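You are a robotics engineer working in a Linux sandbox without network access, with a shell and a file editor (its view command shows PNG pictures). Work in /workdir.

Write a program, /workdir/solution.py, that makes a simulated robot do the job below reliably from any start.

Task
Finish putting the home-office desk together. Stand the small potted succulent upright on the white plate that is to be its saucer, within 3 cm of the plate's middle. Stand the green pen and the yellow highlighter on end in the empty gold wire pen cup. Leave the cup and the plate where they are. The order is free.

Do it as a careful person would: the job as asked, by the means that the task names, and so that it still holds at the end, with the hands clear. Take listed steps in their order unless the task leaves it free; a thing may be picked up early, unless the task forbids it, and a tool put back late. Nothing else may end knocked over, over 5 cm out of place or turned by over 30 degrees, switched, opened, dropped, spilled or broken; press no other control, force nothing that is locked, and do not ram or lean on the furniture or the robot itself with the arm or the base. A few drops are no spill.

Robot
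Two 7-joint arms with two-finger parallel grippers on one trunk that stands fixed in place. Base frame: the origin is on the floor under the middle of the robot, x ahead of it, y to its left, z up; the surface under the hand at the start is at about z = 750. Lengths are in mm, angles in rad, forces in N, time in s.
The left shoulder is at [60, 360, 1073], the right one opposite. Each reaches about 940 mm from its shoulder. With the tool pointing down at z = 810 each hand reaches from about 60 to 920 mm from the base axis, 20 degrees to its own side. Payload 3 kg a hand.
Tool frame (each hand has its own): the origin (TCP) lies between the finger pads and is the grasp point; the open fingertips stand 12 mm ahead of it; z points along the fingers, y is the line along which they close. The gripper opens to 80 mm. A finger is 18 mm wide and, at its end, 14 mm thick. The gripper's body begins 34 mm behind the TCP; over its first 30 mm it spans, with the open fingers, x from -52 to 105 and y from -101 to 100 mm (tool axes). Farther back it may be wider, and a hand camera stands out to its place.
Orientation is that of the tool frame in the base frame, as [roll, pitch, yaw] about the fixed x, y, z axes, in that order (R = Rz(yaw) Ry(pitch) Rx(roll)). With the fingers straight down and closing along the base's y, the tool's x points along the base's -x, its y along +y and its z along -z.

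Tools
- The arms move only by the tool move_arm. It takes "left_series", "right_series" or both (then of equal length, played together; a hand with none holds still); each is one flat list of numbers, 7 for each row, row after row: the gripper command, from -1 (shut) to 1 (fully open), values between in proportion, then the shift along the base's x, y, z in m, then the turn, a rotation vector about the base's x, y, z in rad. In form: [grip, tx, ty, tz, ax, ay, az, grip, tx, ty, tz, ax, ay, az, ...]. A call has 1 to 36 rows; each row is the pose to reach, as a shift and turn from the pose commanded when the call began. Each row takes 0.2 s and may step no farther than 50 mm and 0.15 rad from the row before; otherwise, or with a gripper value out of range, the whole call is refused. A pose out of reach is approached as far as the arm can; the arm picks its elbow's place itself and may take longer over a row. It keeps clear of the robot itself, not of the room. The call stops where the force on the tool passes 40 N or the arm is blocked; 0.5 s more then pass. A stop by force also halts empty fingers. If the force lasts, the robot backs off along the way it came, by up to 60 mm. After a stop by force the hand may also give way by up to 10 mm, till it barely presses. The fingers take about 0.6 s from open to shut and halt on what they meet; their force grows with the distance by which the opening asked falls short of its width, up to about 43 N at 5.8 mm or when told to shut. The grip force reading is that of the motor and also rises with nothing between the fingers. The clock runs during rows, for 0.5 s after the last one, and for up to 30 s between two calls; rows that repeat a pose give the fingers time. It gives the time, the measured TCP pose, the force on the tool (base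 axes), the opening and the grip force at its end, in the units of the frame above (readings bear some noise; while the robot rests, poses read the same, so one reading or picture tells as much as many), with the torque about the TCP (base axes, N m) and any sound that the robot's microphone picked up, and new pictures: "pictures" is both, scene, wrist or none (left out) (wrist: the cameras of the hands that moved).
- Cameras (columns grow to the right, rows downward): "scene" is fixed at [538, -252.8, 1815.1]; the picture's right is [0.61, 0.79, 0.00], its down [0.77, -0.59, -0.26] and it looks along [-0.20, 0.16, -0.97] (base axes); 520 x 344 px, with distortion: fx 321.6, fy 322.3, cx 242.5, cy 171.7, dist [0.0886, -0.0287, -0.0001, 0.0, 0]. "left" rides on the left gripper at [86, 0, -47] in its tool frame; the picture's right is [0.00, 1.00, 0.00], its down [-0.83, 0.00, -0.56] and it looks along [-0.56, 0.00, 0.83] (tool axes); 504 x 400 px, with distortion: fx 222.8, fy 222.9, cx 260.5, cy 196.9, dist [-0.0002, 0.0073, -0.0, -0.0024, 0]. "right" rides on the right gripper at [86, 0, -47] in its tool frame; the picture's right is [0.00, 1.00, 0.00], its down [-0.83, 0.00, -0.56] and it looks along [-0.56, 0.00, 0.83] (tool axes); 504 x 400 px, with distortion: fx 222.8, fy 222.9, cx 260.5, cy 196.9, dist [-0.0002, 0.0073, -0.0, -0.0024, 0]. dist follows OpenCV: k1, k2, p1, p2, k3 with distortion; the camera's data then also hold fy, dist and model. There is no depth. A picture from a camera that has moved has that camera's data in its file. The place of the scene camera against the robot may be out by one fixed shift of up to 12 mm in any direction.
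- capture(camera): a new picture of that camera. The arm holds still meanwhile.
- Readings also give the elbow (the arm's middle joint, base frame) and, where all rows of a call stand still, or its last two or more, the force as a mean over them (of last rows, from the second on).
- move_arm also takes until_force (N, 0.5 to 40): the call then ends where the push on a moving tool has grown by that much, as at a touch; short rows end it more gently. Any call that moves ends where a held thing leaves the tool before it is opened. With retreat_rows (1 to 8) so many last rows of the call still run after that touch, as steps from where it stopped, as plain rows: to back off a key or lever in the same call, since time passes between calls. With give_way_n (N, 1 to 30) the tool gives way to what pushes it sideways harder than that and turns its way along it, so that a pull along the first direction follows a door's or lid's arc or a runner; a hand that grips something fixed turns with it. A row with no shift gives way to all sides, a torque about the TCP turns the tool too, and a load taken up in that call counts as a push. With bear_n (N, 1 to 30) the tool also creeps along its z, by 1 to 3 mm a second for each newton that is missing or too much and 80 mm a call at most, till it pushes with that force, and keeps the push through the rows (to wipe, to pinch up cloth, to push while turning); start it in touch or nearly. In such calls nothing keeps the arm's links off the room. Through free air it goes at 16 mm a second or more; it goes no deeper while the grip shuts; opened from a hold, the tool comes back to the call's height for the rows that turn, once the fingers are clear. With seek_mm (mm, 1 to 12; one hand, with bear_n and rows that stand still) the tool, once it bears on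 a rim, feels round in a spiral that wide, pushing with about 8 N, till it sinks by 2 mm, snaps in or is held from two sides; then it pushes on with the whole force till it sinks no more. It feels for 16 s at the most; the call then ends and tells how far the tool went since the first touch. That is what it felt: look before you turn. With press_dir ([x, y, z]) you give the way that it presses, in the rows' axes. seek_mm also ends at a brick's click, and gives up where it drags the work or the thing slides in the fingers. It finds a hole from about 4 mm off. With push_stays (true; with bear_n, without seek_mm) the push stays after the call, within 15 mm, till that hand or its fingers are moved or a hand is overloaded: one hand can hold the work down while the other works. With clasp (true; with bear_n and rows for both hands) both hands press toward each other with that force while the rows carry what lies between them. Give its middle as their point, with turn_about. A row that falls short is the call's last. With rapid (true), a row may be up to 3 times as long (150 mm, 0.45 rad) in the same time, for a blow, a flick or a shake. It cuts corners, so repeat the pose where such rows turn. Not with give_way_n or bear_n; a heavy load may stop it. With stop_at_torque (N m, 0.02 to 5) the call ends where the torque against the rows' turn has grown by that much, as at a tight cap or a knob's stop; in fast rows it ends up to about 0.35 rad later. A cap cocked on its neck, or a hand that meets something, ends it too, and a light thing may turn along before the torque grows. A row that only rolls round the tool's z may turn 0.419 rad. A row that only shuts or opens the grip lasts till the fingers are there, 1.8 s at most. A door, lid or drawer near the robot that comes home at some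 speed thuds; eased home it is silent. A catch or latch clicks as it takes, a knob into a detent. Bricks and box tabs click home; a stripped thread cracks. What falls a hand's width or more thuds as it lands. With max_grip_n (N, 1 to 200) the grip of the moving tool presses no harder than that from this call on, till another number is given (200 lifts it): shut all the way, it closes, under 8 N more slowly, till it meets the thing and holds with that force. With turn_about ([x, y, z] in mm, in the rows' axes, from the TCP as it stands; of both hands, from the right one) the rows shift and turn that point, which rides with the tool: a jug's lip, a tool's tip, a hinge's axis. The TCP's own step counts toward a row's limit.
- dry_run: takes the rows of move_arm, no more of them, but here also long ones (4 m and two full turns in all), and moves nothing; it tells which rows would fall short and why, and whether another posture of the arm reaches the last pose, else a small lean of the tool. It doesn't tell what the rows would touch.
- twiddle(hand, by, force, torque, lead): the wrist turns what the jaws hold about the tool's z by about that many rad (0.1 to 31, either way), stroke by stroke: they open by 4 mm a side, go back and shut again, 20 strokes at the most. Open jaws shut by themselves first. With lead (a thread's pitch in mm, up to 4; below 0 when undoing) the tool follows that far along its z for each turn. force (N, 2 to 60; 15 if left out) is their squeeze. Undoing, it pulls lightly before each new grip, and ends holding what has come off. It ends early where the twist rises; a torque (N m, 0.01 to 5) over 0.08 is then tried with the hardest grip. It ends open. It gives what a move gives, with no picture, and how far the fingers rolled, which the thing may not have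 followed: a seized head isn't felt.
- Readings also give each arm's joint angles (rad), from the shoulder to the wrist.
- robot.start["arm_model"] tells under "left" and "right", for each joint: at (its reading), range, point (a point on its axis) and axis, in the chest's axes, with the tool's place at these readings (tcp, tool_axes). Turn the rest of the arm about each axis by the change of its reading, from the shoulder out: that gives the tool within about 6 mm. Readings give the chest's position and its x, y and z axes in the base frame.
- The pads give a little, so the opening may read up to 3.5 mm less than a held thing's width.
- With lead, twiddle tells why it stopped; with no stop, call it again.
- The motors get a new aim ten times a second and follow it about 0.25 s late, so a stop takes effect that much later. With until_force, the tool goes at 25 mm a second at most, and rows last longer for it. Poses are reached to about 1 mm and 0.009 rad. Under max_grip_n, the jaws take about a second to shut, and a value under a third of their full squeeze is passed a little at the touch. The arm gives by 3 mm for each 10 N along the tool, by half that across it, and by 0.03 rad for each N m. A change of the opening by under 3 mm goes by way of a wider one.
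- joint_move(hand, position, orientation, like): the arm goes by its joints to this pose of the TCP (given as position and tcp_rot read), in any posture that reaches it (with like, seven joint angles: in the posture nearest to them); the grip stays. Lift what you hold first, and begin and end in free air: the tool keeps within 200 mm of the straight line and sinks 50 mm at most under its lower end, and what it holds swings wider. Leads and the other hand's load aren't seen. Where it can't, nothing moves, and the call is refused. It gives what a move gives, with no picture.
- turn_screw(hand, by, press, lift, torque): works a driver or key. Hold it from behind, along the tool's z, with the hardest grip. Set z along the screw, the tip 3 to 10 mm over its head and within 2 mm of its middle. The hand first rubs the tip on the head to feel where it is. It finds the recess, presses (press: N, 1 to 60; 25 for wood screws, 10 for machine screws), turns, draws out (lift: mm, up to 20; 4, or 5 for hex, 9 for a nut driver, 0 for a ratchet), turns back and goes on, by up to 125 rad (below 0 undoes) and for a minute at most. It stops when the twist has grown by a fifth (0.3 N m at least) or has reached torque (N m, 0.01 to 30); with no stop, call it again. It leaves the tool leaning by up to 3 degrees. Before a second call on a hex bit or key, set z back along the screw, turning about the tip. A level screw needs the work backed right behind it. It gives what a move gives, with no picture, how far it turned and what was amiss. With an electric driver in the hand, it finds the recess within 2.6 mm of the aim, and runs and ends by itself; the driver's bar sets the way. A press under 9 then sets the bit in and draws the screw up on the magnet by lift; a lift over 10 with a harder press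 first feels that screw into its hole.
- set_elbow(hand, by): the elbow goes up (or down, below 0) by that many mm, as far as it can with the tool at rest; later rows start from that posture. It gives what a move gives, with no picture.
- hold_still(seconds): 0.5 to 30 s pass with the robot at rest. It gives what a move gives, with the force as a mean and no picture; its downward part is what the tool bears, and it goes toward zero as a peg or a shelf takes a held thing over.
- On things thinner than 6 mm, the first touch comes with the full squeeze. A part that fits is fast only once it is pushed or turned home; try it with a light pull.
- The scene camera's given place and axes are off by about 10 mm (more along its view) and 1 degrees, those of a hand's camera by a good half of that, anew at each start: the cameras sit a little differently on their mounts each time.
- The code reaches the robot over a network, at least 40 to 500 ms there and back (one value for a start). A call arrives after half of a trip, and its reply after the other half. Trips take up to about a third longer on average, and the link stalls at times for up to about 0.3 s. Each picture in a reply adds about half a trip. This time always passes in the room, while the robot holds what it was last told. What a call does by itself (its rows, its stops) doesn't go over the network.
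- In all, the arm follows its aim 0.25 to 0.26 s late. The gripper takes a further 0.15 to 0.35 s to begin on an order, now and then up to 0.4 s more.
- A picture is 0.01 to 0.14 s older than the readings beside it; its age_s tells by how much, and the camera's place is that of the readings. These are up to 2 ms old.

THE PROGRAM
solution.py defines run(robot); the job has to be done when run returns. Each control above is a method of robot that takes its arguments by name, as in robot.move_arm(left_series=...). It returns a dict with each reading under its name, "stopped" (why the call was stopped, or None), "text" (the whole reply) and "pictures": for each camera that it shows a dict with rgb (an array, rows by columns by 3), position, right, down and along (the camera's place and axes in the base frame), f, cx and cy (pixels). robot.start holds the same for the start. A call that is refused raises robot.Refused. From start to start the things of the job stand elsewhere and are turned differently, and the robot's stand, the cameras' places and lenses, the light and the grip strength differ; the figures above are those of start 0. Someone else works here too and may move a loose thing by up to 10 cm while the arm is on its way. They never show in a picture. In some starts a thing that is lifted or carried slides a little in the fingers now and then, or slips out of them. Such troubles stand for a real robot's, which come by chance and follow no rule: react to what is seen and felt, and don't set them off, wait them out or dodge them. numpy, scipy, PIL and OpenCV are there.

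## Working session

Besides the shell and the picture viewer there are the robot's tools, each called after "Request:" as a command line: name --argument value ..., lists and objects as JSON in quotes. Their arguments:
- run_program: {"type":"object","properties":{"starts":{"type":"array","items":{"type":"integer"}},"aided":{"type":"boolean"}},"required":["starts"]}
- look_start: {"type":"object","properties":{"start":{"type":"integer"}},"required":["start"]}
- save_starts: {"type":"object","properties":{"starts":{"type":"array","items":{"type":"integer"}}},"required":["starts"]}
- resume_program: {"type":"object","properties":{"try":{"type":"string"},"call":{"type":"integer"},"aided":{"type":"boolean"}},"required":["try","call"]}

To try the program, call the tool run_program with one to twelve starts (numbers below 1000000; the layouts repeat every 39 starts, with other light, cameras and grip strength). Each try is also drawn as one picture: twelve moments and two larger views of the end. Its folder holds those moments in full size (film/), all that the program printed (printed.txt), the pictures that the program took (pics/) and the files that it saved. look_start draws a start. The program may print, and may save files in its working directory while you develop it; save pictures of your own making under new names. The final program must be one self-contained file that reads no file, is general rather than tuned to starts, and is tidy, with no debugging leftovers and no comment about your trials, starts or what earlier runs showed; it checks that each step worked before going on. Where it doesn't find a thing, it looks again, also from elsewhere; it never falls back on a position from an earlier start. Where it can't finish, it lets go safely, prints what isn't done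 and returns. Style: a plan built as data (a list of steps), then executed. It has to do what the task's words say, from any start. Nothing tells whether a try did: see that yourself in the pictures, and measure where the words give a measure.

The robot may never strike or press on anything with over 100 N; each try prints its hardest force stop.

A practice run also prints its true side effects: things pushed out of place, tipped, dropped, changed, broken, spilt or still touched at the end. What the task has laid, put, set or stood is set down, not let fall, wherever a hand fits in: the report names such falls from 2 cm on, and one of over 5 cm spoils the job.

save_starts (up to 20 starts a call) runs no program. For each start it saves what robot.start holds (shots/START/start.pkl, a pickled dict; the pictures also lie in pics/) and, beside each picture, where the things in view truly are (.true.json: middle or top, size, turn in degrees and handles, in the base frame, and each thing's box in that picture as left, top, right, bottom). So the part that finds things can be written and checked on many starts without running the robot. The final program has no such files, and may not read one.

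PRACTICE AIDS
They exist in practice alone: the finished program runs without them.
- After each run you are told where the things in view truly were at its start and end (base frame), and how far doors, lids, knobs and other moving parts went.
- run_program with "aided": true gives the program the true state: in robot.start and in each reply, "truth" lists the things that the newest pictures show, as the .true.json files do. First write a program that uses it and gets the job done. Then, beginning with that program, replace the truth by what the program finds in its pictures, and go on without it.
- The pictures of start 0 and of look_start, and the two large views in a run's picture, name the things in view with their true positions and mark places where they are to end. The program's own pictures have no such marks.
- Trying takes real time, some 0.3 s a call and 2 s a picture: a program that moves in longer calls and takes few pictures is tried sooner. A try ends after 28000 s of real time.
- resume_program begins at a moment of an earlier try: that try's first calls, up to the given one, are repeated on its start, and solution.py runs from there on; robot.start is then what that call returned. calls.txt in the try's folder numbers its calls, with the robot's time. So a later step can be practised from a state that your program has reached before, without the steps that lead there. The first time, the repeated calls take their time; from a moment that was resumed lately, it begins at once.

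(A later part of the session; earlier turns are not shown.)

```bash
cd /workdir; ls; wc -l src/*.py; cat src/a_head.py src/b_view.py src/c_find.py
```

```text
ba.pkl
ba.py
build.py
dev.py
devtail.py
kin0.py
lib0.py
mos.py
pics
runs
shift.pkl
shots
show.py
solution.py
src
src_v1
start0
sum.py
t0.py
t1.py
t10.py
t11.py
t2.py
t3.py
t4.py
t5.py
t6.py
t7.py
t8.py
t9.py
t_cal.py
   46 src/a_head.py
  123 src/b_view.py
  201 src/c_find.py
  116 src/d_arm.py
  248 src/e_hand.py
  248 src/f_steps.py
   54 src/g_plan.py
 1036 total
import itertools
from dataclasses import dataclass
from typing import Callable

import cv2
import numpy as np
from scipy.ndimage import gaussian_filter1d
from scipy.optimize import minimize
from scipy.spatial.transform import Rotation

DESK = 750.0
UP = np.array([0.0, 0.0, 1.0])


def unit(angle):
    return np.array([np.cos(angle), np.sin(angle)])


def lift(xy, height):
    """The points so high over these places on the desk."""
    return np.concatenate([xy, np.full(np.shape(xy)[:-1] + (1,), DESK + height)], axis=-1)


def first(option):
    return option[0]


def wrap(angle):
    return (angle + np.pi) % (2 * np.pi) - np.pi


PAD_CORNERS = [(8.8, 1.2, 9.3), (8.8, 9.8, 9.3), (8.8, 9.4, -5.8),
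               (-8.8, 8.4, -6.1), (-8.8, 0.3, -6.1), (-8.8, 0.3, -1.0)]
FINGER_OUTLINE = [(0, 11), (13, 11), (22, -10), (34, -34), (10, -34), (0, -10)]
HAND_BODY = np.array([*itertools.product((-32, 0, 32), np.linspace(-101, 101, 19), (-34, -52, -70, -90)),  # palm
                      *itertools.product((-52, 45), (-45, -22, 0, 22, 45), (-44, -70, -100, -130)),  # wrist
                      *itertools.product((50, 68, 86, 105), (-22, 0, 22), (-38, -62))], float)  # camera
WRIST = np.array([(0, 0, -170), (0, 0, -210)], float)

OPEN = 80.0
TRAVEL = 1010.0
PARK = (400, 600, 1080, np.pi, 0)
VIEWPOINTS = [(520, 235, 1080, np.pi, 0.45), (500, 220, 1020, np.pi - 0.6, 0.3), (470, 20, 1060, np.pi, 0.3),
              (480, 420, 1060, np.pi, 0.3), (580, 120, 1080, np.pi, 0.1), (420, 200, 1040, np.pi, -0.1)]
CUP_INSIDE = 38.0
CUP_FLOOR = 3.0


# ---------------------------------------------------------------- pictures

def sample(image, uv):
    """The image's values at pixel places of any shape; 0 outside of it."""
    flat = uv.reshape(-1, 2).astype(np.float32)
    padded = np.zeros((-(-len(flat) // 1024) * 1024, 2), np.float32)
    padded[:len(flat)] = flat
    values = cv2.remap(image, padded.reshape(-1, 1024, 2), None, cv2.INTER_LINEAR)
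    return values.reshape(len(padded), -1)[:len(flat)].reshape(uv.shape[:-1] + image.shape[2:])


def gradient(image, sigma):
    smooth = cv2.GaussianBlur(image, (0, 0), sigma)
    return np.dstack(np.gradient(smooth)[::-1])


def climb(score, start, steps):
    """The nearest peak of a score, and its height."""
    simplex = np.vstack([start, start + np.diag(steps)])
    result = minimize(lambda x: -score(x), start, method="Nelder-Mead",
                      options=dict(initial_simplex=simplex, xatol=0.02, fatol=1e-4))
    return result.x, -result.fun


def roll_matrix(degrees):
    c, s = unit(np.radians(degrees))
    return np.array([[c, -s, 0], [s, c, 0], [0, 0, 1]])


class View:
    """A picture with its camera; `error` corrects the camera's place (in its own axes) and roll."""

    def __init__(self, picture, error=np.zeros(4)):
        axes = np.column_stack([picture[k] for k in ("right", "down", "along")])
        self.place = np.asarray(picture["position"], float) + axes @ error[:3]
        self.axes = axes @ roll_matrix(error[3])
        self.focal = np.array([picture["f"], picture.get("fy", picture["f"])])
        self.middle = np.array([picture["cx"], picture["cy"]])
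        self.dist = np.asarray(picture.get("dist", np.zeros(5)), float)
        rgb = np.asarray(picture["rgb"], np.float32)
        grey = rgb.mean(axis=2)
        desk = np.median(rgb[grey >= np.percentile(grey, 60)], axis=0)
        red, green, blue = np.log(rgb / desk + 0.08).transpose(2, 0, 1)
        self.light = (red + green + blue) / 3
        self.green = green - red
        self.yellow = np.minimum(red, green) - blue
        self.leaf = cv2.GaussianBlur(green - (red + blue) / 2, (0, 0), 0.8)
        self.emerald = np.maximum(self.green - 0.04, 0)
        self.lemon = np.maximum(self.yellow + 2.7 * np.minimum(self.green, 0) + np.minimum(self.light + 0.75, 0), 0)
        self.dark = -self.light
        self.inside = np.ones_like(grey)

    def hide(self, points):
        """Leaves what lies behind the hull of these points out of what counts as seen."""
        cv2.fillConvexPoly(self.inside, cv2.convexHull(self.project(points).astype(np.int32)), 0)

    def hide_hand(self, place, axes, width):
        parts = [[(x, side * (width / 2 + y), z) for x in (-10, 10) for y, z in FINGER_OUTLINE] for side in (1, -1)]
        for part in parts + [list(itertools.product([30], (-100, 100), (-36, -50)))]:
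            self.hide(np.array(part) @ axes.T + place)

    def pixels(self, local):
        """Where points given in the camera's axes show."""
        depth = local[..., 2]
        x, y = np.moveaxis(np.clip(local[..., :2] / np.maximum(depth, 1)[..., None], -1.6, 1.6), -1, 0)
        k1, k2, p1, p2, k3 = self.dist
        r2 = x * x + y * y
        radial = 1 + r2 * (k1 + r2 * (k2 + r2 * k3))
        bent = np.stack([x * radial + 2 * p1 * x * y + p2 * (r2 + 2 * x * x),
                         y * radial + 2 * p2 * x * y + p1 * (r2 + 2 * y * y)], axis=-1)
        return np.where(depth[..., None] > 1, bent * self.focal + self.middle, -99.0)

    def project(self, points):
        return self.pixels((points - self.place) @ self.axes)

    def read(self, image, xy, height):
        """The image's values at these places, so high over the desk."""
        return sample(image, self.project(lift(xy, height)))


def pad_outline(width):
    """Points on the outline of the two dark finger pads, and the way it runs there (tool axes)."""
    corners = np.array(PAD_CORNERS, float) + [0, width / 2, 0]
    points, ways = [], []
    for side in (1, -1):
        for a, b in itertools.pairwise(corners * [1, side, 1]):
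            points += list(np.linspace(a, b, 10)[2:-2])
            ways += [side * (b - a)] * 6
    return np.array(points), np.array(ways)


def camera_error(shots):
    """How far a hand camera sits off its given place and roll, from where it shows its finger pads.

    Each shot is a picture with the tool's place, its axes and the opening. Also gives the fit (0..1).
    """
    fits = []
    for picture, place, axes, width in shots:
        view = View(picture)
        points, ways = pad_outline(width)
        local = (points @ axes.T + place - view.place) @ view.axes
        run = view.pixels(local + 0.01 * ways @ axes.T @ view.axes) - view.pixels(local)
        outward = run[:, ::-1] * [1, -1] / np.linalg.norm(run, axis=1)[:, None]
        fits.append((view, local, outward, {blur: gradient(view.light, blur) * blur for blur in (1, 2)}))

    def fit(shot, shift, roll, blur):
        view, local, outward, slopes = shot
        slope = sample(slopes[blur], view.pixels((local - shift) @ roll_matrix(roll)))
        return np.tanh(4 * (slope * outward).sum(-1)).mean(-1)

    across, along = np.arange(-20, 20.1, 1.25), np.arange(-30, 30.1, 2.0)
    shifts = np.stack(np.meshgrid(across, across, along), -1).reshape(-1, 1, 3)
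    guess = np.append(shifts[np.argmax(sum(fit(shot, shifts, 0, 2) for shot in fits))], 0)
    errors = []
    for shot in fits:
        error = guess
        for blur in (2, 1):
            error, score = climb(lambda e: fit(shot, e[:3], e[3], blur), error, [0.6, 0.6, 1, 0.5])
        errors.append(np.append(error, score))
    errors = np.median(errors, axis=0)
    return errors[:4], errors[4]


# ---------------------------------------------------------------- finding things

MAP_STEP = 2.5
MAP = np.stack(np.meshgrid(np.arange(150, 850, MAP_STEP), np.arange(-650, 650, MAP_STEP), indexing="ij"), -1)


def patch(reach, step):
    ticks = np.arange(-reach, reach + step / 2, step)
    return np.stack(np.meshgrid(ticks, ticks, indexing="ij"), -1)


def peaks(view, image, height, shapes, count=5):
    """The places on the desk where the image looks most like one of the shapes, each with that shape's index."""
    flat = view.read(image * view.inside, MAP, height)
    answers = np.array([cv2.filter2D(flat, -1, np.float32(shape)) for shape in shapes])
    best = answers.max(axis=0)
    tops = np.argwhere(best == cv2.dilate(best, np.ones((17, 17))))
    tops = tops[np.argsort(-best[tuple(tops.T)])[:count]]
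    return [(MAP[i, j], answers[:, i, j].argmax()) for i, j in tops]


def contrast(inner, outer):
    """A shape that measures a region against its surroundings."""
    return inner / inner.sum() - (outer & ~inner) / (outer & ~inner).sum()


@dataclass(eq=False)
class Round:
    """A round thing, told by a blot of colour and by circles: (image, radius, height, taps, weights)."""
    name: str
    radius: float
    height: float
    blot: tuple
    circles: tuple
    sure: float
    widths: tuple = ()

    def score(self, view, xy):
        ways = unit(np.linspace(0, 2 * np.pi, 72, endpoint=False)).T
        total = 0
        for image, radius, height, taps, weights in self.circles:
            places = xy[..., None, None, :] + ways[:, None] * (radius + np.array(taps))[:, None]
            uv = view.project(lift(places, height))
            signal = np.tanh(sample(getattr(view, image), uv) @ weights)
            seen = sample(view.inside, uv).min(axis=-1)
            total = total + (signal * seen).mean(axis=-1) / np.maximum(seen.mean(axis=-1), 0.7)
        return total / len(self.circles)

    def outline(self, xy):
        return lift(xy + self.radius * unit(np.linspace(0, 2 * np.pi, 24)).T, self.height / 2)

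    def fit(self, view, xy):
        places = xy + patch(16, 2).reshape(-1, 2)
        return climb(lambda p: self.score(view, p), places[self.score(view, places).argmax()], [1, 1])

    def search(self, view):
        image, limit, radius, height = self.blot
        distance = np.linalg.norm(patch(radius + 20, MAP_STEP), axis=-1)
        shape = contrast(distance < radius, distance < radius + 20)
        blots = peaks(view, np.clip(getattr(view, image), -limit, limit), height, [shape])
        return [self.fit(view, xy) for xy, _ in blots]


@dataclass(eq=False)
class Stick:
    """A pen, told by its bands: for each image, the stretches from its middle where that image is high."""
    name: str
    length: float
    radius: float
    bands: tuple
    sure: float
    grips: tuple
    tilt: float
    berth: tuple
    lean: float

    @property
    def widths(self):
        return 2 * self.radius - 5, 2 * self.radius + 5

    @staticmethod
    def within(stations, stretches):
        return np.any([(stations > a) & (stations < b) for a, b in stretches], axis=0)

    def score(self, view, middle, way, step=1.5, bands=None):
        """How well the picture shows it with this middle and direction (0..1)."""
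        stations = np.arange(-self.length / 2 - 10, self.length / 2 + 10, step)
        across = np.array([-2.2, -1.4, -0.65, 0, 0.65, 1.4, 2.2])
        side = np.cross(way, middle - view.place)
        side *= self.radius / np.linalg.norm(side, axis=-1, keepdims=True)
        skin = np.array([(1, s, a, np.sqrt(max(1 - a * a, 0))) for s in stations for a in across])
        uv = view.project(skin @ np.stack([middle, way, side, np.cross(way, side)], axis=-2))
        seen = sample(view.inside, uv)
        total = 0
        for image, stretches in self.bands[:bands]:
            model = np.outer(self.within(stations, stretches), abs(across) < 1).ravel()
            values = sample(getattr(view, image), uv)
            values = (values - ((values * seen).sum(-1) / (seen.sum(-1) + 1))[..., None]) * seen
            total += (values * model).mean(-1) / model.std() / np.sqrt((values ** 2).mean(-1) + 0.05 ** 2)
        return total / len(self.bands[:bands])

    def outline(self, pose):
        return lift(pose[:2] + np.outer(np.linspace(-0.5, 0.5, 24) * self.length, unit(pose[2])), self.radius)

    def fit(self, view, pose):
        def lying(p):
            return self.score(view, lift(p[:2], self.radius), np.append(unit(p[2] / 60), 0))
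        best, score = climb(lying, pose * [1, 1, 60], [3, 3, 3])
        return best / [1, 1, 60], score

    def search(self, view):
        image, stretches = self.bands[0]
        headings = np.linspace(0, 2 * np.pi, 48, endpoint=False)
        offsets = patch(MAP_STEP * 32, MAP_STEP)
        shapes = []
        for heading in headings:
            along, aside = offsets @ unit(heading), abs(offsets @ unit(heading + np.pi / 2))
            shapes.append(contrast(self.within(along, stretches) & (aside < self.radius),
                                   (abs(along) < self.length / 2 + 8) & (aside < self.radius + 8)))
        found = []
        for xy, k in peaks(view, np.clip(getattr(view, image), 0, 0.6), self.radius, shapes, 4):
            coloured = (stretches[0][0] + stretches[-1][1]) * unit(headings[k])
            found += [self.fit(view, np.append(xy, headings[k])),
                      self.fit(view, np.append(xy + coloured, headings[k] + np.pi))]
        return found


def standing(views, stick, cup):
    """The foot and the top of a stick that stands in the cup, and how well the views show it so."""
    def ends(p):
        foot, at_rim = lift(cup + p[..., :2], CUP_FLOOR), lift(cup + p[..., 2:], CUP.height)
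        return foot, (at_rim - foot) / np.linalg.norm(at_rim - foot, axis=-1, keepdims=True)

    def score(p, sign, step):
        foot, way = ends(p)
        outside = np.maximum(np.linalg.norm(p.reshape(*p.shape[:-1], 2, 2), axis=-1) + stick.radius - 42, 0).sum(-1)
        return np.mean([stick.score(view, foot + way * stick.length / 2, sign * way, step, bands=1)
                        for view in views], axis=0) - outside / 50

    feet, rims = (grid[np.linalg.norm(grid, axis=-1) < 36] for grid in (patch(30, 12), patch(36, 6)))
    tries = np.array([np.append(foot, rim) for foot in feet for rim in rims])
    best, fit = max((climb(lambda p: score(p, sign, 2), tries[k], [4, 4, 3, 3]) for sign in (1, -1)
                     for k in np.argsort(-score(tries, sign, 9))[:2]), key=lambda found: found[1])
    foot, way = ends(best)
    return np.array([foot, foot + way * stick.length]), fit


def markings(view, frame, stick, ends):
    """The changes of colour along a held stick, were its ends at these places in the tool's axes."""
    place, axes, _ = frame
    line = np.linspace(ends[..., 0, :], ends[..., 1, :], int(2 * stick.length), axis=-2)
    facing = np.cross([0, 1, 0], ends[..., 1, :] - ends[..., 0, :])[..., None, :]
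    facing *= np.sign(facing @ axes.T @ (view.place - place))[..., None] * stick.radius / stick.length
    points = (line + facing)[..., None, :] + np.outer([-0.3, 0, 0.3], [0, stick.radius, 0])
    uv = view.project(points @ axes.T + place)
    colour = sample(view.leaf, uv).mean(axis=-1)
    seen = sample(view.inside, uv).min(axis=-1) > 0.99
    return gaussian_filter1d(np.diff(colour) * seen[..., 1:] * seen[..., :-1], 1.5)


def slid(view, frame, stick, ends, at_first):
    """Where a stick gripped with these ends and markings now is in the tool's axes, and how well that fits."""
    way = (ends[1] - ends[0]) / stick.length

    def moved(p):
        shift = p[..., :1] * way + p[..., 1:2] * np.cross(way, [0, 1, 0])
        turn = Rotation.from_rotvec(p[..., 2:] * [0, 0.01, 0]).as_matrix()
        return ends @ np.swapaxes(turn, -1, -2) + shift[..., None, :]

    def score(p):
        likeness = markings(view, frame, stick, moved(p)) @ at_first / (at_first @ at_first)
        return likeness - np.linalg.norm(p / [200, 50, 400], axis=-1)

    tries = np.array(list(itertools.product(range(-15, 16), (-4, 0, 4), range(-48, 49, 4))), float)
    best, fit = climb(score, tries[score(tries).argmax()], [0.5, 1, 2])
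    return moved(best), fit


def spot(view, thing):
    """Where the thing lies in this view and how well it shows; None unless it shows well and nearly whole."""
    place, score = max(thing.search(view), key=lambda found: found[1])
    whole = sample(view.inside, view.project(thing.outline(place))).mean() > 0.7
    return (place, score) if whole and score > thing.sure else None


SUCCULENT = Round("succulent", 42, 120, ("green", 0.12, 38, 90),
                  (("light", 36, 74, (-1.5, 1.5), (-1.5, 1.5)), ("light", 36, 88, (-14, 14), (-1, 1)),
                   ("green", 36, 88, (-26, -14, 16), (5, 5, -10))), 0.5, (60, 76))
PLATE = Round("plate", 99, 20, ("leaf", 0.025, 99, 19),
              (("leaf", 99, 19, (-14, -8, 8, 14), (20, 20, -20, -20)), ("light", 99, 19, (-2, 2), (6, -6))), 0.42)
CUP = Round("pen cup", 43, 103, ("yellow", 0.9, 37, 3),
            (("yellow", 41.5, 101.5, (-4, 0, 4), (-2, 4, -2)), ("yellow", 37, 3, (-5, 7), (3, -3))), 0.33)
PEN = Stick("green pen", 142, 4.8, (("emerald", ((-61, -14), (-11, 20.5))), ("dark", ((-61, 58),))),
            sure=0.6, grips=(-51, 47), tilt=0.3, berth=(0, 0), lean=0.09)
HIGHLIGHTER = Stick("yellow highlighter", 122, 8.3,
                    tuple((image, ((-52, 16.5), (20.5, 61))) for image in ("lemon", "yellow")),
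                    sure=0.72, grips=(-50, 50), tilt=0.5, berth=(20, 0), lean=0.04)
STICKS = (HIGHLIGHTER, PEN)
THINGS = (SUCCULENT, PLATE, CUP, *STICKS)
```

```bash
cd /workdir; cat src/d_arm.py src/e_hand.py
```

```text
# ---------------------------------------------------------------- poses, room and reach
# A pose is [x, y, z, heading, tilt]. At no tilt the fingers point down and the camera's side faces the heading;
# tilt swings the fingers toward the heading. The fingers always close along a level line.

def tool_axes(pose):
    ahead, (cos, sin) = np.append(unit(pose[3]), 0), unit(pose[4])
    x, z = ahead * cos + UP * sin, ahead * sin - UP * cos
    return np.column_stack([x, [ahead[1], -ahead[0], 0], z])


def raised(pose, by):
    return pose + [0, 0, by, 0, 0]


def at_height(pose, z):
    return raised(pose, z - pose[2])


def route(start, goals, step=35.0):
    """Even steps from the start through the goals, with a moment's rest at each."""
    poses = []
    for a, b in itertools.pairwise([start, *goals]):
        count = max(np.linalg.norm((b - a)[:3]) / step, np.linalg.norm((b - a)[3:]) / min(0.12, step / 100))
        poses += [*np.linspace(a, b, int(count) + 2)[1:], b]
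    return poses


def headings_like(heading):
    """The turns of the wrist that give this heading."""
    middle = np.pi + wrap(heading - np.pi)
    return [h for h in middle + 2 * np.pi * np.arange(-1, 2) if abs(h - np.pi) < 4.2]


def finger_points(width):
    return np.array([(x, side * (width / 2 + y), z) for x in (-9, 9) for side in (1, -1)
                     for z in np.linspace(12, -30, 7) for y in (0, 14 + max(0, -0.6 * z))])


def swept(poses, points):
    """Where points of the tool come to lie at each of the poses."""
    return np.array([points @ tool_axes(pose).T + pose[:3] for pose in poses])


def tube(xy, inner, outer, height):
    """An upright ring or post, as a function that gives the distance of points from it."""
    def distance(points):
        out = np.linalg.norm(points[..., :2] - xy, axis=-1)
        return np.hypot(np.maximum(np.maximum(inner - out, out - outer), 0),
                        np.maximum(points[..., 2] - DESK - height, 0))
    return distance


def rod(a, b, radius):
    def distance(points):
        share = np.clip((points - a) @ (b - a) / ((b - a) @ (b - a)), 0, 1)
        return np.linalg.norm(points - a - share[..., None] * (b - a), axis=-1) - radius
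    return distance


def crowding(points, obstacles, padding=0.0):
    """A cost that grows as the points near any obstacle, and is endless where they touch one."""
    gaps = np.array([(distance(points) - padding).min() for distance in obstacles])
    return np.inf if gaps.min() < 3 else np.sum(np.maximum(20 / gaps - 1, 0))


class Arm:
    """The arm's kinematics, to tell beforehand how it will follow a route."""

    def __init__(self, start, side):
        model = start["arm_model"][side]
        chest, origin = np.array(start["chest axes"], float), np.array(start["chest position"], float)
        self.home = np.array(model["at"], float)
        self.low, self.high = np.array(model["range"], float).T
        self.pivots = np.array(model["point"]) @ chest + origin
        self.spins = np.array(model["axis"]) @ chest
        self.place = np.array(model["tcp"]) @ chest + origin
        self.axes = (np.array(model["tool_axes"]) @ chest).T

    def forward(self, joints):
        """The tool's place and axes, and each joint's pivot and axis."""
        turns = Rotation.from_rotvec(self.spins * (joints - self.home)[:, None]).as_matrix()
        rotation, shift, pivots, spins = np.eye(3), np.zeros(3), np.empty((7, 3)), np.empty((7, 3))
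        for i in range(7):
            pivots[i], spins[i] = rotation @ self.pivots[i] + shift, rotation @ self.spins[i]
            rotation = rotation @ turns[i]
            shift = pivots[i] - rotation @ self.pivots[i]
        return rotation @ self.place + shift, rotation @ self.axes, pivots, spins

    def follow(self, joints, poses):
        """The joint angles and pivots along the poses, by least joint motion; None where it would fall short."""
        track, places = [], []
        for pose in poses:
            goal = tool_axes(pose)
            for _ in range(6):
                place, axes, pivots, spins = self.forward(joints)
                turn = goal @ axes.T
                miss = np.append((pose[:3] - place) / 1000, (turn - turn.T)[[2, 0, 1], [1, 2, 0]] / 2)
                if abs(miss).max() < 0.002:
                    break
                jacobian = np.vstack([np.cross(spins, place - pivots).T / 1000, spins.T])
                change = jacobian.T @ np.linalg.solve(jacobian @ jacobian.T + 1e-4 * np.eye(6), miss)
                joints = np.clip(joints + change, self.low, self.high)
            else:
                return None
            track.append(joints)
            places.append(pivots)
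        return np.array(track), np.array(places)

    def strain(self, track):
        """A cost for long joint travel, for joints near their stops and for a stretched elbow."""
        margins = np.minimum(track - self.low, self.high - track).min(axis=0)
        travel = abs(np.diff(track, axis=0))
        return (0.08 * travel.sum() + np.sum(np.maximum(0.45 - margins, 0) ** 2) * 40
                + 20 * max(travel.max() - 0.25, 0) + 6 * max(0.9 - abs(track[:, 3]).min(), 0))


# ---------------------------------------------------------------- the hands and the desk

class Trouble(Exception):
    """A step did not go as planned; it may be tried again."""


class Hand:
    def __init__(self, robot, side):
        self.robot, self.side, self.arm = robot, side, Arm(robot.start, side)
        self.reading = dict(robot.start)
        self.camera_error = np.zeros(4)
        self.heading = np.pi
        self.opening = OPEN
        self.resting_joints = None
        self.picked_at = None
        self.held = None

    def read(self, name):
        return np.array(self.reading[f"{self.side}_{name}"], float)

    @property
    def frame(self):
        """The tool's place, its axes and the opening."""
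        return self.read("position"), Rotation.from_euler("xyz", self.read("tcp_rot")).as_matrix(), self.read("width")

    @property
    def pose(self):
        place, axes, _ = self.frame
        heading = self.heading + wrap(np.arctan2(axes[0, 1], -axes[1, 1]) - self.heading)
        return np.append(place, [heading, np.arctan2(axes[:2, 2] @ unit(heading), -axes[2, 2])])

    def own(self, pose):
        """A pose given for the left hand, mirrored for the right."""
        x, y, z, heading, tilt = pose
        return np.array(pose if self.side == "left" else (x, -y, z, 2 * np.pi - heading, tilt), float)

    def play(self, poses, **options):
        """Runs through the poses; gives the reason of a stop, or None."""
        for done in range(0, len(poses), 36):
            place, axes, _ = self.frame
            part = poses[done:done + 36]
            rows = [[self.opening / 40 - 1, *(pose[:3] - place) / 1000,
                     *Rotation.from_matrix(tool_axes(pose) @ axes.T).as_rotvec()] for pose in part]
            self.reading.update(self.robot.move_arm(**{f"{self.side}_series": np.ravel(rows).tolist()},
                                                    pictures="none", **options))
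            self.heading = min(part, key=lambda pose: np.linalg.norm(
                np.append(pose[:3] - self.pose[:3], 100 * wrap(pose[3] - self.pose[3]))))[3]
            if self.reading["stopped"]:
                return self.reading["stopped"]
            if np.any(abs(self.pose - part[-1]) > [9, 9, 9, 0.08, 0.08]):
                return "the arm fell short"
        return None

    def move(self, *goals, step=35.0, **options):
        stopped = self.play(route(self.pose, goals, step) + [goals[-1]], **options)
        if stopped:
            raise Trouble(f"{self.side} hand: {stopped}")

    def feel(self, goal, force, step=3.0):
        """Moves slowly until the goal is reached or something is touched; tells whether it was."""
        return self.play(route(self.pose, [goal], step), until_force=force) is not None

    def grip(self, opening, **options):
        self.opening = opening
        self.play([self.pose] * 6, **options)

    def picture(self):
        return self.robot.capture(camera=self.side)["pictures"][self.side]

    def view(self, picture, frame):
        view = View(picture, self.camera_error)
        view.hide_hand(*frame)
        return view

    def look(self):
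        return self.view(self.picture(), self.frame)

    def way_up(self):
        """The poses that take the hand clear of everything on the desk, and then point its fingers down."""
        high = at_height(self.pose, max(self.pose[2], TRAVEL))
        return [high, np.append(high[:4], -0.15)] if high[4] < -0.3 else [high]

    def travel(self, *goals):
        self.move(*self.way_up(), *goals)

    def park(self):
        """Goes out of the way, and unwinds the arm if it has come back in another posture."""
        park = self.own(PARK)
        if np.linalg.norm(self.pose - park) > 10:
            self.travel(park)
        if self.resting_joints is None:
            self.resting_joints = self.read("joint angles")
        if abs(self.read("joint angles") - self.resting_joints).max() > 0.6:
            self.reading.update(self.robot.joint_move(
                hand=self.side, position=park[:3].tolist(), like=self.resting_joints.tolist(),
                orientation=Rotation.from_matrix(tool_axes(park)).as_euler("xyz").tolist()))
            self.heading = park[3]

    def take(self, thing, force):
        """Shuts the fingers on the thing, and notes where it came from."""
        self.picked_at, self.held = self.pose, thing
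        self.grip(0, max_grip_n=force)
        self.check_hold()

    def holds(self):
        return self.held is not None and self.held.widths[0] < self.read("width") < self.held.widths[1]

    def check_hold(self):
        if not self.holds():
            raise Trouble(f"the {self.held.name} is not in the fingers")

    def release(self, opening):
        self.held = None
        self.grip(opening)
        self.play(route(self.pose, [raised(self.pose, 50)], 8))

    def let_go(self):
        """Puts what it holds back where it was picked up, and opens."""
        if self.holds():
            way_back = [raised(self.picked_at, 37)]
            if self.pose[2] > self.picked_at[2] + 60:
                way_back[:0] = [*self.way_up(), at_height(self.picked_at, TRAVEL)]
            if not self.play(route(self.pose, way_back, 20)):
                self.feel(self.picked_at, 2.5)
        if self.held:
            self.release(min(self.held.widths[1] + 12, OPEN))


class Workplace:
    """The two hands, and what their cameras have shown: the places of lying and of standing things."""

    def __init__(self, robot):
        self.robot = robot
        self.hands = [Hand(robot, side) for side in ("left", "right")]
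        self.places = {}
        self.in_cup = {}
        self.handled = set()

    def calibrate(self):
        for hand in self.hands:
            shots = [(self.robot.start["pictures"][hand.side], *hand.frame)]
            for pose in VIEWPOINTS[1::-1] + VIEWPOINTS[2:]:
                hand.travel(hand.own(pose))
                shots.append((hand.picture(), *hand.frame))
                if len(shots) >= 3:
                    hand.camera_error, fit = camera_error(shots)
                    if fit > 0.55:
                        break
            hand.park()

    def survey(self):
        """Looks over the desk anew, from more and more sides until all the things are found."""
        found, self.places, self.in_cup = {}, {}, {}
        for pose in VIEWPOINTS:
            for hand in self.hands:
                hand.opening = OPEN
                hand.travel(hand.own(pose))
                view = hand.look()
                hand.park()
                for thing in THINGS:
                    seen = None if thing in self.in_cup else spot(view, thing)
                    if seen and seen[1] > found.get(thing, (None, 0))[1]:
                        found[thing], self.places[thing] = seen, seen[0]
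            doubtful = [stick for stick in STICKS if stick not in self.in_cup
                        and (stick in self.handled or stick not in self.places)]
            if CUP in self.places and doubtful:
                self.look_into_cup(doubtful)
            if all(map(self.knows, THINGS)):
                return

    def knows(self, thing):
        return thing in self.places or thing in self.in_cup

    def look_into_cup(self, sticks):
        """Finds which of the sticks stand in the cup; their ends are kept relative to its middle."""
        hand, views = self.hands[0], []
        for offset in ((20, 85), (-20, 0), (20, -85)):
            hand.travel(np.array([*self.places[CUP] + offset, TRAVEL, np.pi, 0.1]))
            views.append(hand.look())
        hand.park()
        cup = self.places[CUP] = np.mean([CUP.fit(view, self.places[CUP])[0] for view in views], axis=0)
        for stick in sticks:
            ends, fit = standing(views, stick, cup)
            if fit > stick.sure / 2:
                self.in_cup[stick] = ends - np.append(cup, 0)
                self.places.pop(stick, None)

    def refind(self, hand, thing, hidden=None):
        """Looks for the thing from where the hand is; gives how far it lies from where it was last seen."""
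        view, last = hand.look(), self.places[thing]
        if hidden is not None:
            view.hide(hidden)
        place, score = thing.fit(view, last)
        if score < thing.sure:
            place, score = spot(view, thing) or (place, score)
        if score < 0.7 * thing.sure:
            return np.inf
        self.places[thing] = place
        return np.linalg.norm(thing.outline(place) - thing.outline(last), axis=1).max()

    def obstacles(self, hand, but):
        found = [rod(*ends + np.append(self.places[CUP], 0), stick.radius) for stick, ends in self.in_cup.items()]
        for thing, place in self.places.items():
            if thing in but:
                continue
            if isinstance(thing, Stick):
                found.append(rod(*thing.outline(place)[[0, -1]], thing.radius))
            else:
                found.append(tube(place, CUP_INSIDE if thing is CUP else 0, thing.radius, thing.height))
        for other in self.hands:
            found.append(tube(other.arm.pivots[0, :2], 0, 100, 400))
            if other is not hand:
                place, _, pivots, _ = other.arm.forward(other.read("joint angles"))
                found += [rod(pivots[3], pivots[4], 90), rod(pivots[4], place, 120)]
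        return found

    def room(self, poses, width, obstacles, load=None):
        """The cost of taking a hand and its load through the poses. The desk behind the cup counts as crowded."""
        body = swept(poses, HAND_BODY)
        cost = crowding(body, obstacles + [lambda points: points[..., 2] - DESK])
        rest = swept(poses, finger_points(width) if load is None else np.vstack([finger_points(width), load]))
        cost += crowding(rest, obstacles)
        if CUP in self.places:
            x, _, z = np.hstack([body, rest]).reshape(-1, 3).T
            behind = x - self.places[CUP][0]
            cost += max(np.minimum(behind - 70, DESK + 105 - z).max(), 0, behind.max() - 180) / 10
        return cost

    def rehearse(self, hand, joints, poses, width, obstacles, load=None):
        """The cost of a route for the whole arm, and the joint angles at its end."""
        cost = self.room(poses, width, obstacles, load)
        followed = hand.arm.follow(joints, poses) if cost < np.inf else None
        if followed is None:
            return np.inf, None
        track, pivots = followed
        links = np.hstack([np.linspace(pivots[:, 3], pivots[:, 4], 5, axis=1), swept(poses, WRIST)])
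        cost += crowding(links, obstacles + [lambda points: points[..., 2] - DESK], 65)
        return cost + hand.arm.strain(track), track[-1]


def cheapest(options, what):
    """The best of the options, each of which begins with its cost."""
    best = min(options, key=first, default=(np.inf,))
    if best[0] == np.inf:
        raise Trouble(f"no clear way to {what}")
    return best[1:]
```

```bash
cd /workdir; cat src/f_steps.py src/g_plan.py; cat devtail.py dev.py build.py
```

```text
# ---------------------------------------------------------------- the succulent

PLANT_GRIP = 90.0
POT_LIFT = 37.0
PLATE_FLOOR = 6.0
POT = np.array([(*42 * unit(a), z) for a in np.linspace(0, 2 * np.pi, 24) for z in (-PLANT_GRIP, 10)])


def off_centre(work):
    return np.linalg.norm(work.places[SUCCULENT] - work.places[PLATE])


def plant_grasp(work, heading, tilt):
    """The pose that holds the rosette at its base; the pot itself is as wide as the fingers open."""
    base = PLATE_FLOOR if off_centre(work) < PLATE.radius + SUCCULENT.radius else 0
    return np.append(lift(work.places[SUCCULENT], base + PLANT_GRIP + 8 * tilt), [heading, tilt])


def plant_view(grasp):
    """The pose from which the camera looks down on the succulent."""
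    return np.append(grasp[:3] + np.append(-30 * unit(grasp[3]), 120), [grasp[3], 0])


def carry_options(work, hand, joints, start):
    """Low routes from the start to over the plate: straight, or round what stands between."""
    end = np.append(work.places[PLATE], start[2:])
    aside = np.append(np.cross((end - start)[:3], UP), [0, 0])
    obstacles = work.obstacles(hand, but=(SUCCULENT, PLATE))
    pot = POT @ tool_axes(start)
    for bend in (0, 0.2, -0.2, 0.4, -0.4):
        goals = [(start + end) / 2 + bend * aside, end] if bend else [end]
        yield work.rehearse(hand, joints, route(start, goals), OPEN, obstacles, pot)[0] + 4 * abs(bend), goals


def plant_options(work):
    for hand, turn, tilt in itertools.product(work.hands, np.radians(np.arange(-90, 91, 30)), (0, 0.25)):
        grasp = plant_grasp(work, np.pi + turn, tilt)
        over = plant_view(grasp)
        poses = route(hand.pose, [at_height(hand.pose, TRAVEL), at_height(over, TRAVEL), over, raised(grasp, 55), grasp])
        obstacles = work.obstacles(hand, but=(SUCCULENT,))
        cost, joints = work.rehearse(hand, hand.read("joint angles"), poses, OPEN, obstacles)
        if cost < np.inf:
            cost += min(option[0] for option in carry_options(work, hand, joints, raised(grasp, POT_LIFT)))
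            yield cost + abs(turn) + 8 * tilt, hand, grasp


def pick_plant(work):
    hand, grasp = cheapest(plant_options(work), "reach the succulent")
    hand.opening = OPEN
    hand.travel(at_height(plant_view(grasp), TRAVEL), plant_view(grasp))
    if work.refind(hand, SUCCULENT) > 20:
        raise Trouble("the succulent is not where it was")
    grasp = plant_grasp(work, *grasp[3:])
    hand.move(raised(grasp, 55))
    if work.refind(hand, SUCCULENT) > 8:
        raise Trouble("the succulent has been moved")
    grasp = (grasp + plant_grasp(work, *grasp[3:])) / 2
    hand.feel(grasp, 3, step=4)
    if hand.pose[2] > grasp[2] + 6 or work.refind(hand, SUCCULENT) > 10:
        raise Trouble("the fingers did not get round the succulent")
    hand.take(SUCCULENT, 22)
    return hand


def place_plant(work):
    hand = pick_plant(work)
    start = at_height(hand.pose, DESK + PLANT_GRIP + POT_LIFT)
    hand.move(start, step=10)
    for _ in range(4):
        hand.check_hold()
        goals, = cheapest(carry_options(work, hand, hand.read("joint angles"), at_height(hand.pose, start[2])),
                          "carry the succulent to the plate")
        hand.move(*goals, step=16)
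        shift = work.refind(hand, PLATE, hidden=hand.pose[:3] + POT)
        if shift == np.inf:
            break
        if shift < 8:
            hand.feel(np.append(lift(work.places[PLATE], PLANT_GRIP - 2), start[3:]), 2, step=2)
            hand.release(OPEN)
            return
    raise Trouble("the plate is not where it was")


def plant_placed(work):
    return work.knows(SUCCULENT) and work.knows(PLATE) and off_centre(work) < 18


# ---------------------------------------------------------------- the pens

ENTRY = 150.0
RELEASE = 10.0


def stick_grasp(stick, place, grip, near_heading, tilt):
    """The pose that holds a lying stick near one end, with the camera over the other end."""
    heading = near_heading + wrap(place[2] + (np.pi if grip > 0 else 0) - near_heading)
    height = 12 * np.cos(tilt) + 9 * abs(np.sin(tilt)) + 1.0
    return np.append(lift(place[:2] + grip * unit(place[2]), height), [heading, tilt])


def ends_in_hand(stick, place, pose):
    """The ends of a lying stick in the axes of the tool at this pose, once the fingers have centred it."""
    return (stick.outline(place)[[0, -1]] - pose[:3]) @ tool_axes(pose) * [1, 0, 1]


def free_end(ends):
    return max(ends, key=np.linalg.norm)


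def standing_pose(stick, ends, xy, heading):
    """The pose that stands a held stick on the cup's floor, leaning a little toward the hand."""
    way = free_end(ends) - ends.mean(axis=0)
    pose = np.array([0, 0, 0, heading, np.arctan2(way[2], way[0]) - np.pi / 2 - stick.lean])
    pose[:3] = lift(xy, CUP_FLOOR) - tool_axes(pose) @ free_end(ends)
    return pose


def cup_view(work, hand, heading):
    """The pose from which the camera looks past a held stick into the cup."""
    aside = 70 * unit(heading + np.pi / 2)
    if aside @ (hand.arm.pivots[0, :2] - work.places[CUP]) < 0:
        aside = -aside
    return np.array([*work.places[CUP] + aside, TRAVEL, heading, -0.15])


def standing_options(work, hand, joints, start, stick, ends):
    """Ways from the start into the cup: from each side, the best spot on or just over its floor."""
    obstacles = work.obstacles(hand, but=(stick,))
    axis = np.linspace(*ends, 14)
    width = 2 * stick.radius + RELEASE
    offsets = [offset for offset in patch(24, 6).reshape(-1, 2) if np.linalg.norm(offset) < 27]
    for heading in np.radians(np.arange(60, 271, 30)):
        spots = []
        for offset in offsets:
            pose = standing_pose(stick, ends, work.places[CUP] + offset, heading)
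            descent = swept([raised(pose, z) for z in (0, 20, 45)], axis)
            cost = crowding(descent, obstacles, stick.radius) + np.linalg.norm(offset - stick.berth) / 4
            spots += [(cost + 0.75 * gap, raised(pose, gap)) for gap in (0, 4, 8, 14)]
        best = np.inf, None
        for cost, pose in sorted(spots, key=first):
            if cost < best[0]:
                best = min(best, (cost + work.room([pose], width, obstacles), pose), key=first)
        cost, pose = best
        if cost < np.inf:
            poses = route(start, [cup_view(work, hand, heading), raised(pose, ENTRY), pose])
            yield cost + work.rehearse(hand, joints, poses, width, obstacles)[0], pose


def stick_options(work, stick):
    place = work.places[stick]
    for hand, grip in itertools.product(work.hands, stick.grips):
        obstacles = work.obstacles(hand, but=(stick,))
        for heading in headings_like(stick_grasp(stick, place, grip, np.pi, 0)[3]):
            for tilt in np.arange(stick.tilt, 0.81, 0.15):
                grasp = stick_grasp(stick, place, grip, heading, tilt)
                high = at_height(grasp, TRAVEL)
                poses = route(hand.pose, [at_height(hand.pose, TRAVEL), high, grasp, high])
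                cost, joints = work.rehearse(hand, hand.read("joint angles"), poses, 2 * stick.radius + 26, obstacles)
                if cost < np.inf:
                    yield cost + 16 * (tilt - stick.tilt), hand, joints, grip, grasp


def plan_stick(work, stick):
    options = []
    for cost, hand, joints, grip, grasp in sorted(stick_options(work, stick), key=first):
        if len(options) < 3 or min(option[0] for option in options) == np.inf:
            ends = ends_in_hand(stick, work.places[stick], grasp)
            onward = standing_options(work, hand, joints, at_height(grasp, TRAVEL), stick, ends)
            options.append((cost + min((option[0] for option in onward), default=np.inf), hand, grip, *grasp[3:]))
    return cheapest(options, f"take the {stick.name} to the cup")


def pick_stick(work, stick):
    hand, grip, heading, tilt = plan_stick(work, stick)

    def grasp():
        return stick_grasp(stick, work.places[stick], grip, heading, tilt)

    hand.opening = 2 * stick.radius + 26
    hand.travel(at_height(grasp(), TRAVEL), raised(grasp(), 130))
    for height in (70, 22):
        if work.refind(hand, stick) > 20:
            raise Trouble(f"the {stick.name} is not where it was")
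        hand.move(raised(grasp(), height), step=5, until_force=5)
    if work.refind(hand, stick) > 10:
        raise Trouble(f"the {stick.name} has been moved")
    hand.feel(grasp(), 4)
    if hand.pose[2] > grasp()[2] + 2.5 or work.refind(hand, stick) > 10:
        raise Trouble(f"the fingers did not get round the {stick.name}")
    hand.take(stick, 30)
    return hand, ends_in_hand(stick, work.places[stick], hand.pose)


def bring_over_cup(work, hand, stick, ends):
    """Takes the held stick over the cup; gives the pose that stands it there, or None if the cup has moved."""
    hand.travel()
    hand.check_hold()
    pose, = cheapest(standing_options(work, hand, hand.read("joint angles"), hand.pose, stick, ends), "reach the cup")
    hand.move(cup_view(work, hand, pose[3]))
    cup = work.places[CUP]
    shift = work.refind(hand, CUP)
    if shift == np.inf:
        raise Trouble("the cup is not where it was")
    if shift > 10:
        return None
    pose[:2] += (work.places[CUP] - cup) / 2
    hand.move(raised(pose, ENTRY))
    hand.check_hold()
    return pose


def lower_stick(hand, pose, ends):
    hand.feel(pose, 2, step=4)
    hand.check_hold()
    if swept([hand.pose], free_end(ends))[0, 2] > DESK + CUP_FLOOR + 17:
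        raise Trouble(f"the {hand.held.name} met something on its way into the cup")


def cup_is_round(work, hand):
    """Whether the camera, close by the cup's wall, shows the cup round the lowered stick."""
    place, score = CUP.fit(hand.look(), work.places[CUP])
    return score > 0.7 * CUP.sure and np.linalg.norm(place - work.places[CUP]) < 18


def stand_stick(work, stick):
    hand, gripped = pick_stick(work, stick)
    work.handled.add(stick)
    at_first = markings(hand.look(), hand.frame, stick, gripped)
    hand.move(raised(hand.pose, 40), step=12)
    hand.check_hold()
    ends, lowered_before = gripped, False
    for _ in range(6):
        pose = bring_over_cup(work, hand, stick, ends)
        if pose is None:
            lowered_before = False
            continue
        seen, fit = slid(hand.look(), hand.frame, stick, gripped, at_first)
        if fit > 0.5 and abs(seen - ends).max() > 5:
            ends = seen
            continue
        lower_stick(hand, pose, ends)
        if lowered_before or cup_is_round(work, hand):
            hand.release(2 * stick.radius + RELEASE)
            return
        lowered_before = True  # the cup counts as in place if it shows there once more from above
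    raise Trouble(f"the {stick.name} did not go into the cup")


# ---------------------------------------------------------------- the plan

TRIES = 9


@dataclass(eq=False)
class Step:
    goal: str
    needs: tuple
    do: Callable
    done: Callable


PLAN = [
    Step("stand the succulent on the plate", (SUCCULENT, PLATE), place_plant, plant_placed),
    Step("stand the highlighter in the cup", (HIGHLIGHTER, CUP),
         lambda work: stand_stick(work, HIGHLIGHTER), lambda work: HIGHLIGHTER in work.in_cup),
    Step("stand the pen in the cup", (PEN, CUP),
         lambda work: stand_stick(work, PEN), lambda work: PEN in work.in_cup),
]


def carry_out(work, step):
    missing = [thing.name for thing in step.needs if not work.knows(thing)]
    if missing:
        raise Trouble(f"could not find the {' and the '.join(missing)}")
    step.do(work)


def run(robot):
    def attempt(what, action, *arguments):
        try:
            action(*arguments)
        except (Trouble, robot.Refused) as trouble:
            print(f"{what}: {trouble}")

    work = Workplace(robot)
    tries = dict.fromkeys(PLAN, 0)
    attempt("check the cameras", work.calibrate)
    while True:
        attempt("look over the desk", work.survey)
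        left = [step for step in PLAN if tries[step] < TRIES and not step.done(work)]
        if not left:
            break
        step = min(left, key=lambda step: tries[step] // 3)  # a step that keeps failing lets the others go first
        tries[step] += 1
        attempt(step.goal, carry_out, work, step)
        for hand in work.hands:
            attempt("let go", hand.let_go)
            attempt("clear the hands", hand.park)
    for step in PLAN:
        print(f"{'done' if step.done(work) else 'not done'}: {step.goal}")


import pickle, time
VERB=False; DET=[]; LOG=[]; TRUTH={}; T0=time.time()
np.set_printoptions(precision=2,suppress=True,linewidth=200)
_look=Hand.look
def look(self):
    import sys
    r=self.robot.capture(camera=self.side); pic=r['pictures'][self.side]
    for t in r.get('truth',[]):
        if 'centre' in t and 'size' in t: TRUTH[t['name']]=t
    f=sys._getframe(1); tag=f.f_code.co_name
    ends=f.f_locals.get('gripped') if tag=='stand_stick' else None
    if tag=='refind': tag='re_'+f.f_back.f_locals['thing'].name.split()[-1]
    LOG.append(dict(tag=tag,ends=ends,held=self.held and self.held.name,hand=self.side,pic=pic,pose=self.frame[:2],p5=self.pose,width=float(self.read('width')),err=self.camera_error,T=dict(TRUTH),time=self.reading['time'],in_cup={k.name:v for k,v in WORK[0].in_cup.items()},places={k.name:v for k,v in WORK[0].places.items()}))
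    return self.view(pic,self.frame)
Hand.look=look
_play=Hand.play
def play(self,poses,**o):
    pred=self.arm.follow(self.read('joint angles'),poses)
    r=_play(self,poses,**o)
    q=self.read('joint angles')
    if VERB or r or pred is None or abs(pred[0][-1]-q).max()>.15: print(f"{self.reading['time']:.0f} {self.side[0]} n={len(poses)}",poses[-1].round(1),'err',(self.pose-poses[-1])[:3].round(1),'w',self.read('width'),'F',self.read('ft_force'),'q',q,'dq',None if pred is None else abs(pred[0][-1]-q).max().round(2),(r or '')[:75])
    return r
Hand.play=play
_ref=Workplace.refind
def refind(self,hand,thing,**k):
    r=_ref(self,hand,thing,**k); DET.append(f'{len(LOG)-1} refind {thing.name} {self.places[thing]} {r:.1f}'); return r
Workplace.refind=refind
_st=standing
def standing(v,s,c):
    r=_st(v,s,c); DET.append(f'{len(LOG)-1} standing {s.name} {r[0][0]} {r[0][1]} {r[1]:.2f}'); return r
_slid=slid
def slid(v,f,s,e,m):
    r=_slid(v,f,s,e,m); DET.append(f'{len(LOG)-1} slid {(r[0]-e).ravel()} {r[1]:.2f} w {f[2]}'); return r
_cr=cup_is_round
def cup_is_round(w,h):
    r=_cr(w,h); DET.append(f'{len(LOG)-1} cup round {r} pose {h.pose}'); return r
_sv=Workplace.survey
def survey(self):
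    _sv(self); DET.append(f'{len(LOG)-1} survey '+' '.join(f'{k.name[-5:]} {v.round(1)}' for k,v in self.places.items()))
    key=len(self.in_cup)
    if EXTRA and key not in SEEN and CUP in self.places:
        SEEN.add(key); extra(self)
EXTRA=True; SEEN=set()
def extra(self):
    hand=self.hands[0]
    for o in ((20,165),(-40,125),(-90,0),(-40,-125),(20,-165))+(((20,-85),(-20,0),(20,85)) if not self.handled else ()):
        hand.travel(np.array([*self.places[CUP]+o,TRAVEL,np.pi,0.1])); hand.look()
    hand.park()
Workplace.survey=survey
WORK=[]
_init=Workplace.__init__
def init(self,robot): _init(self,robot); WORK.append(self)
Workplace.__init__=init
_run=run
def run(robot):
    try: _run(robot)
    finally:
        _print('t',WORK[0].hands[0].reading['time'],end=' ')
        pickle.dump(LOG,open('log.pkl','wb')); open('det.txt','w').write('\n'.join(DET)); print('real',round(time.time()-T0))
_print=print
def print(*a):
    t=' '.join(map(str,a)); DET.append(t)
    if not t.startswith('   ') and 'changed by as' not in t and not t.startswith('done'): _print(t[:170])
import glob,time,os
exec(''.join(open(f).read() for f in sorted(glob.glob('/workdir/src/*.py'))))
from show import *
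np.set_printoptions(precision=1,suppress=True,linewidth=170)
def load(recal=False):
    S=[]; sh=pickle.load(open('shift.pkl','rb'))
    for f in sorted(glob.glob('runs/006*/data.pkl')):
        d=pickle.load(open(f,'rb')); s=int(f.split('start')[1][:-9]); T={}
        for c in ['scene','left','right']:
            for t in json.load(open(f'shots/{s}/pics/000_{c}.true.json'))['things']:
                if 'centre' in t and 'size' in t: T[t['name']]=t
        if recal:
            for h in ['left','right']: sh[f,h]=camera_error([(e['pic'],*e['pose'],e['width']) for e in d['log'] if e['hand']==h and e['tag'] in('survey','v2','v4')])[0]
        for e in d['log']:
            e['s']=s; e['err']=sh[f,e['hand']]; e['T']=dict(T)
            if e['tag'] in('pot','plate','pen','highlighter','cup','cup_lo'): e['T']=d['truth']
            S.append(e)
    if recal: pickle.dump(sh,open('shift.pkl','wb'))
    return S
import json
def u8(x,lo,hi): return np.clip((x-lo)/(hi-lo)*255,0,255).astype(np.uint8)
def vw(e):
    v=View(e['pic'],e['err']); v.hide_hand(*e['pose'],e['width']); return v
TH={'potted succulent':SUCCULENT,'side plate':PLATE,'pen cup':CUP,'pen':PEN,'highlighter':HIGHLIGHTER}
def L(run): return pickle.load(open(glob.glob(f'runs/{run}*/log.pkl')[0],'rb'))
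def shw(log,idx,cols=3,sc=1): grid([lab(log[i]['pic']['rgb'],f"{i} {log[i]['tag']} {log[i]['hand']}") for i in idx],cols,sc=sc)
import glob,sys
s=''.join(open(f).read() for f in sorted(glob.glob('/workdir/src/*.py')))
if 'dev' in sys.argv: s+=open('/workdir/devtail.py').read()
open('/workdir/solution.py','w').write(s); compile(s,'s','exec')
```

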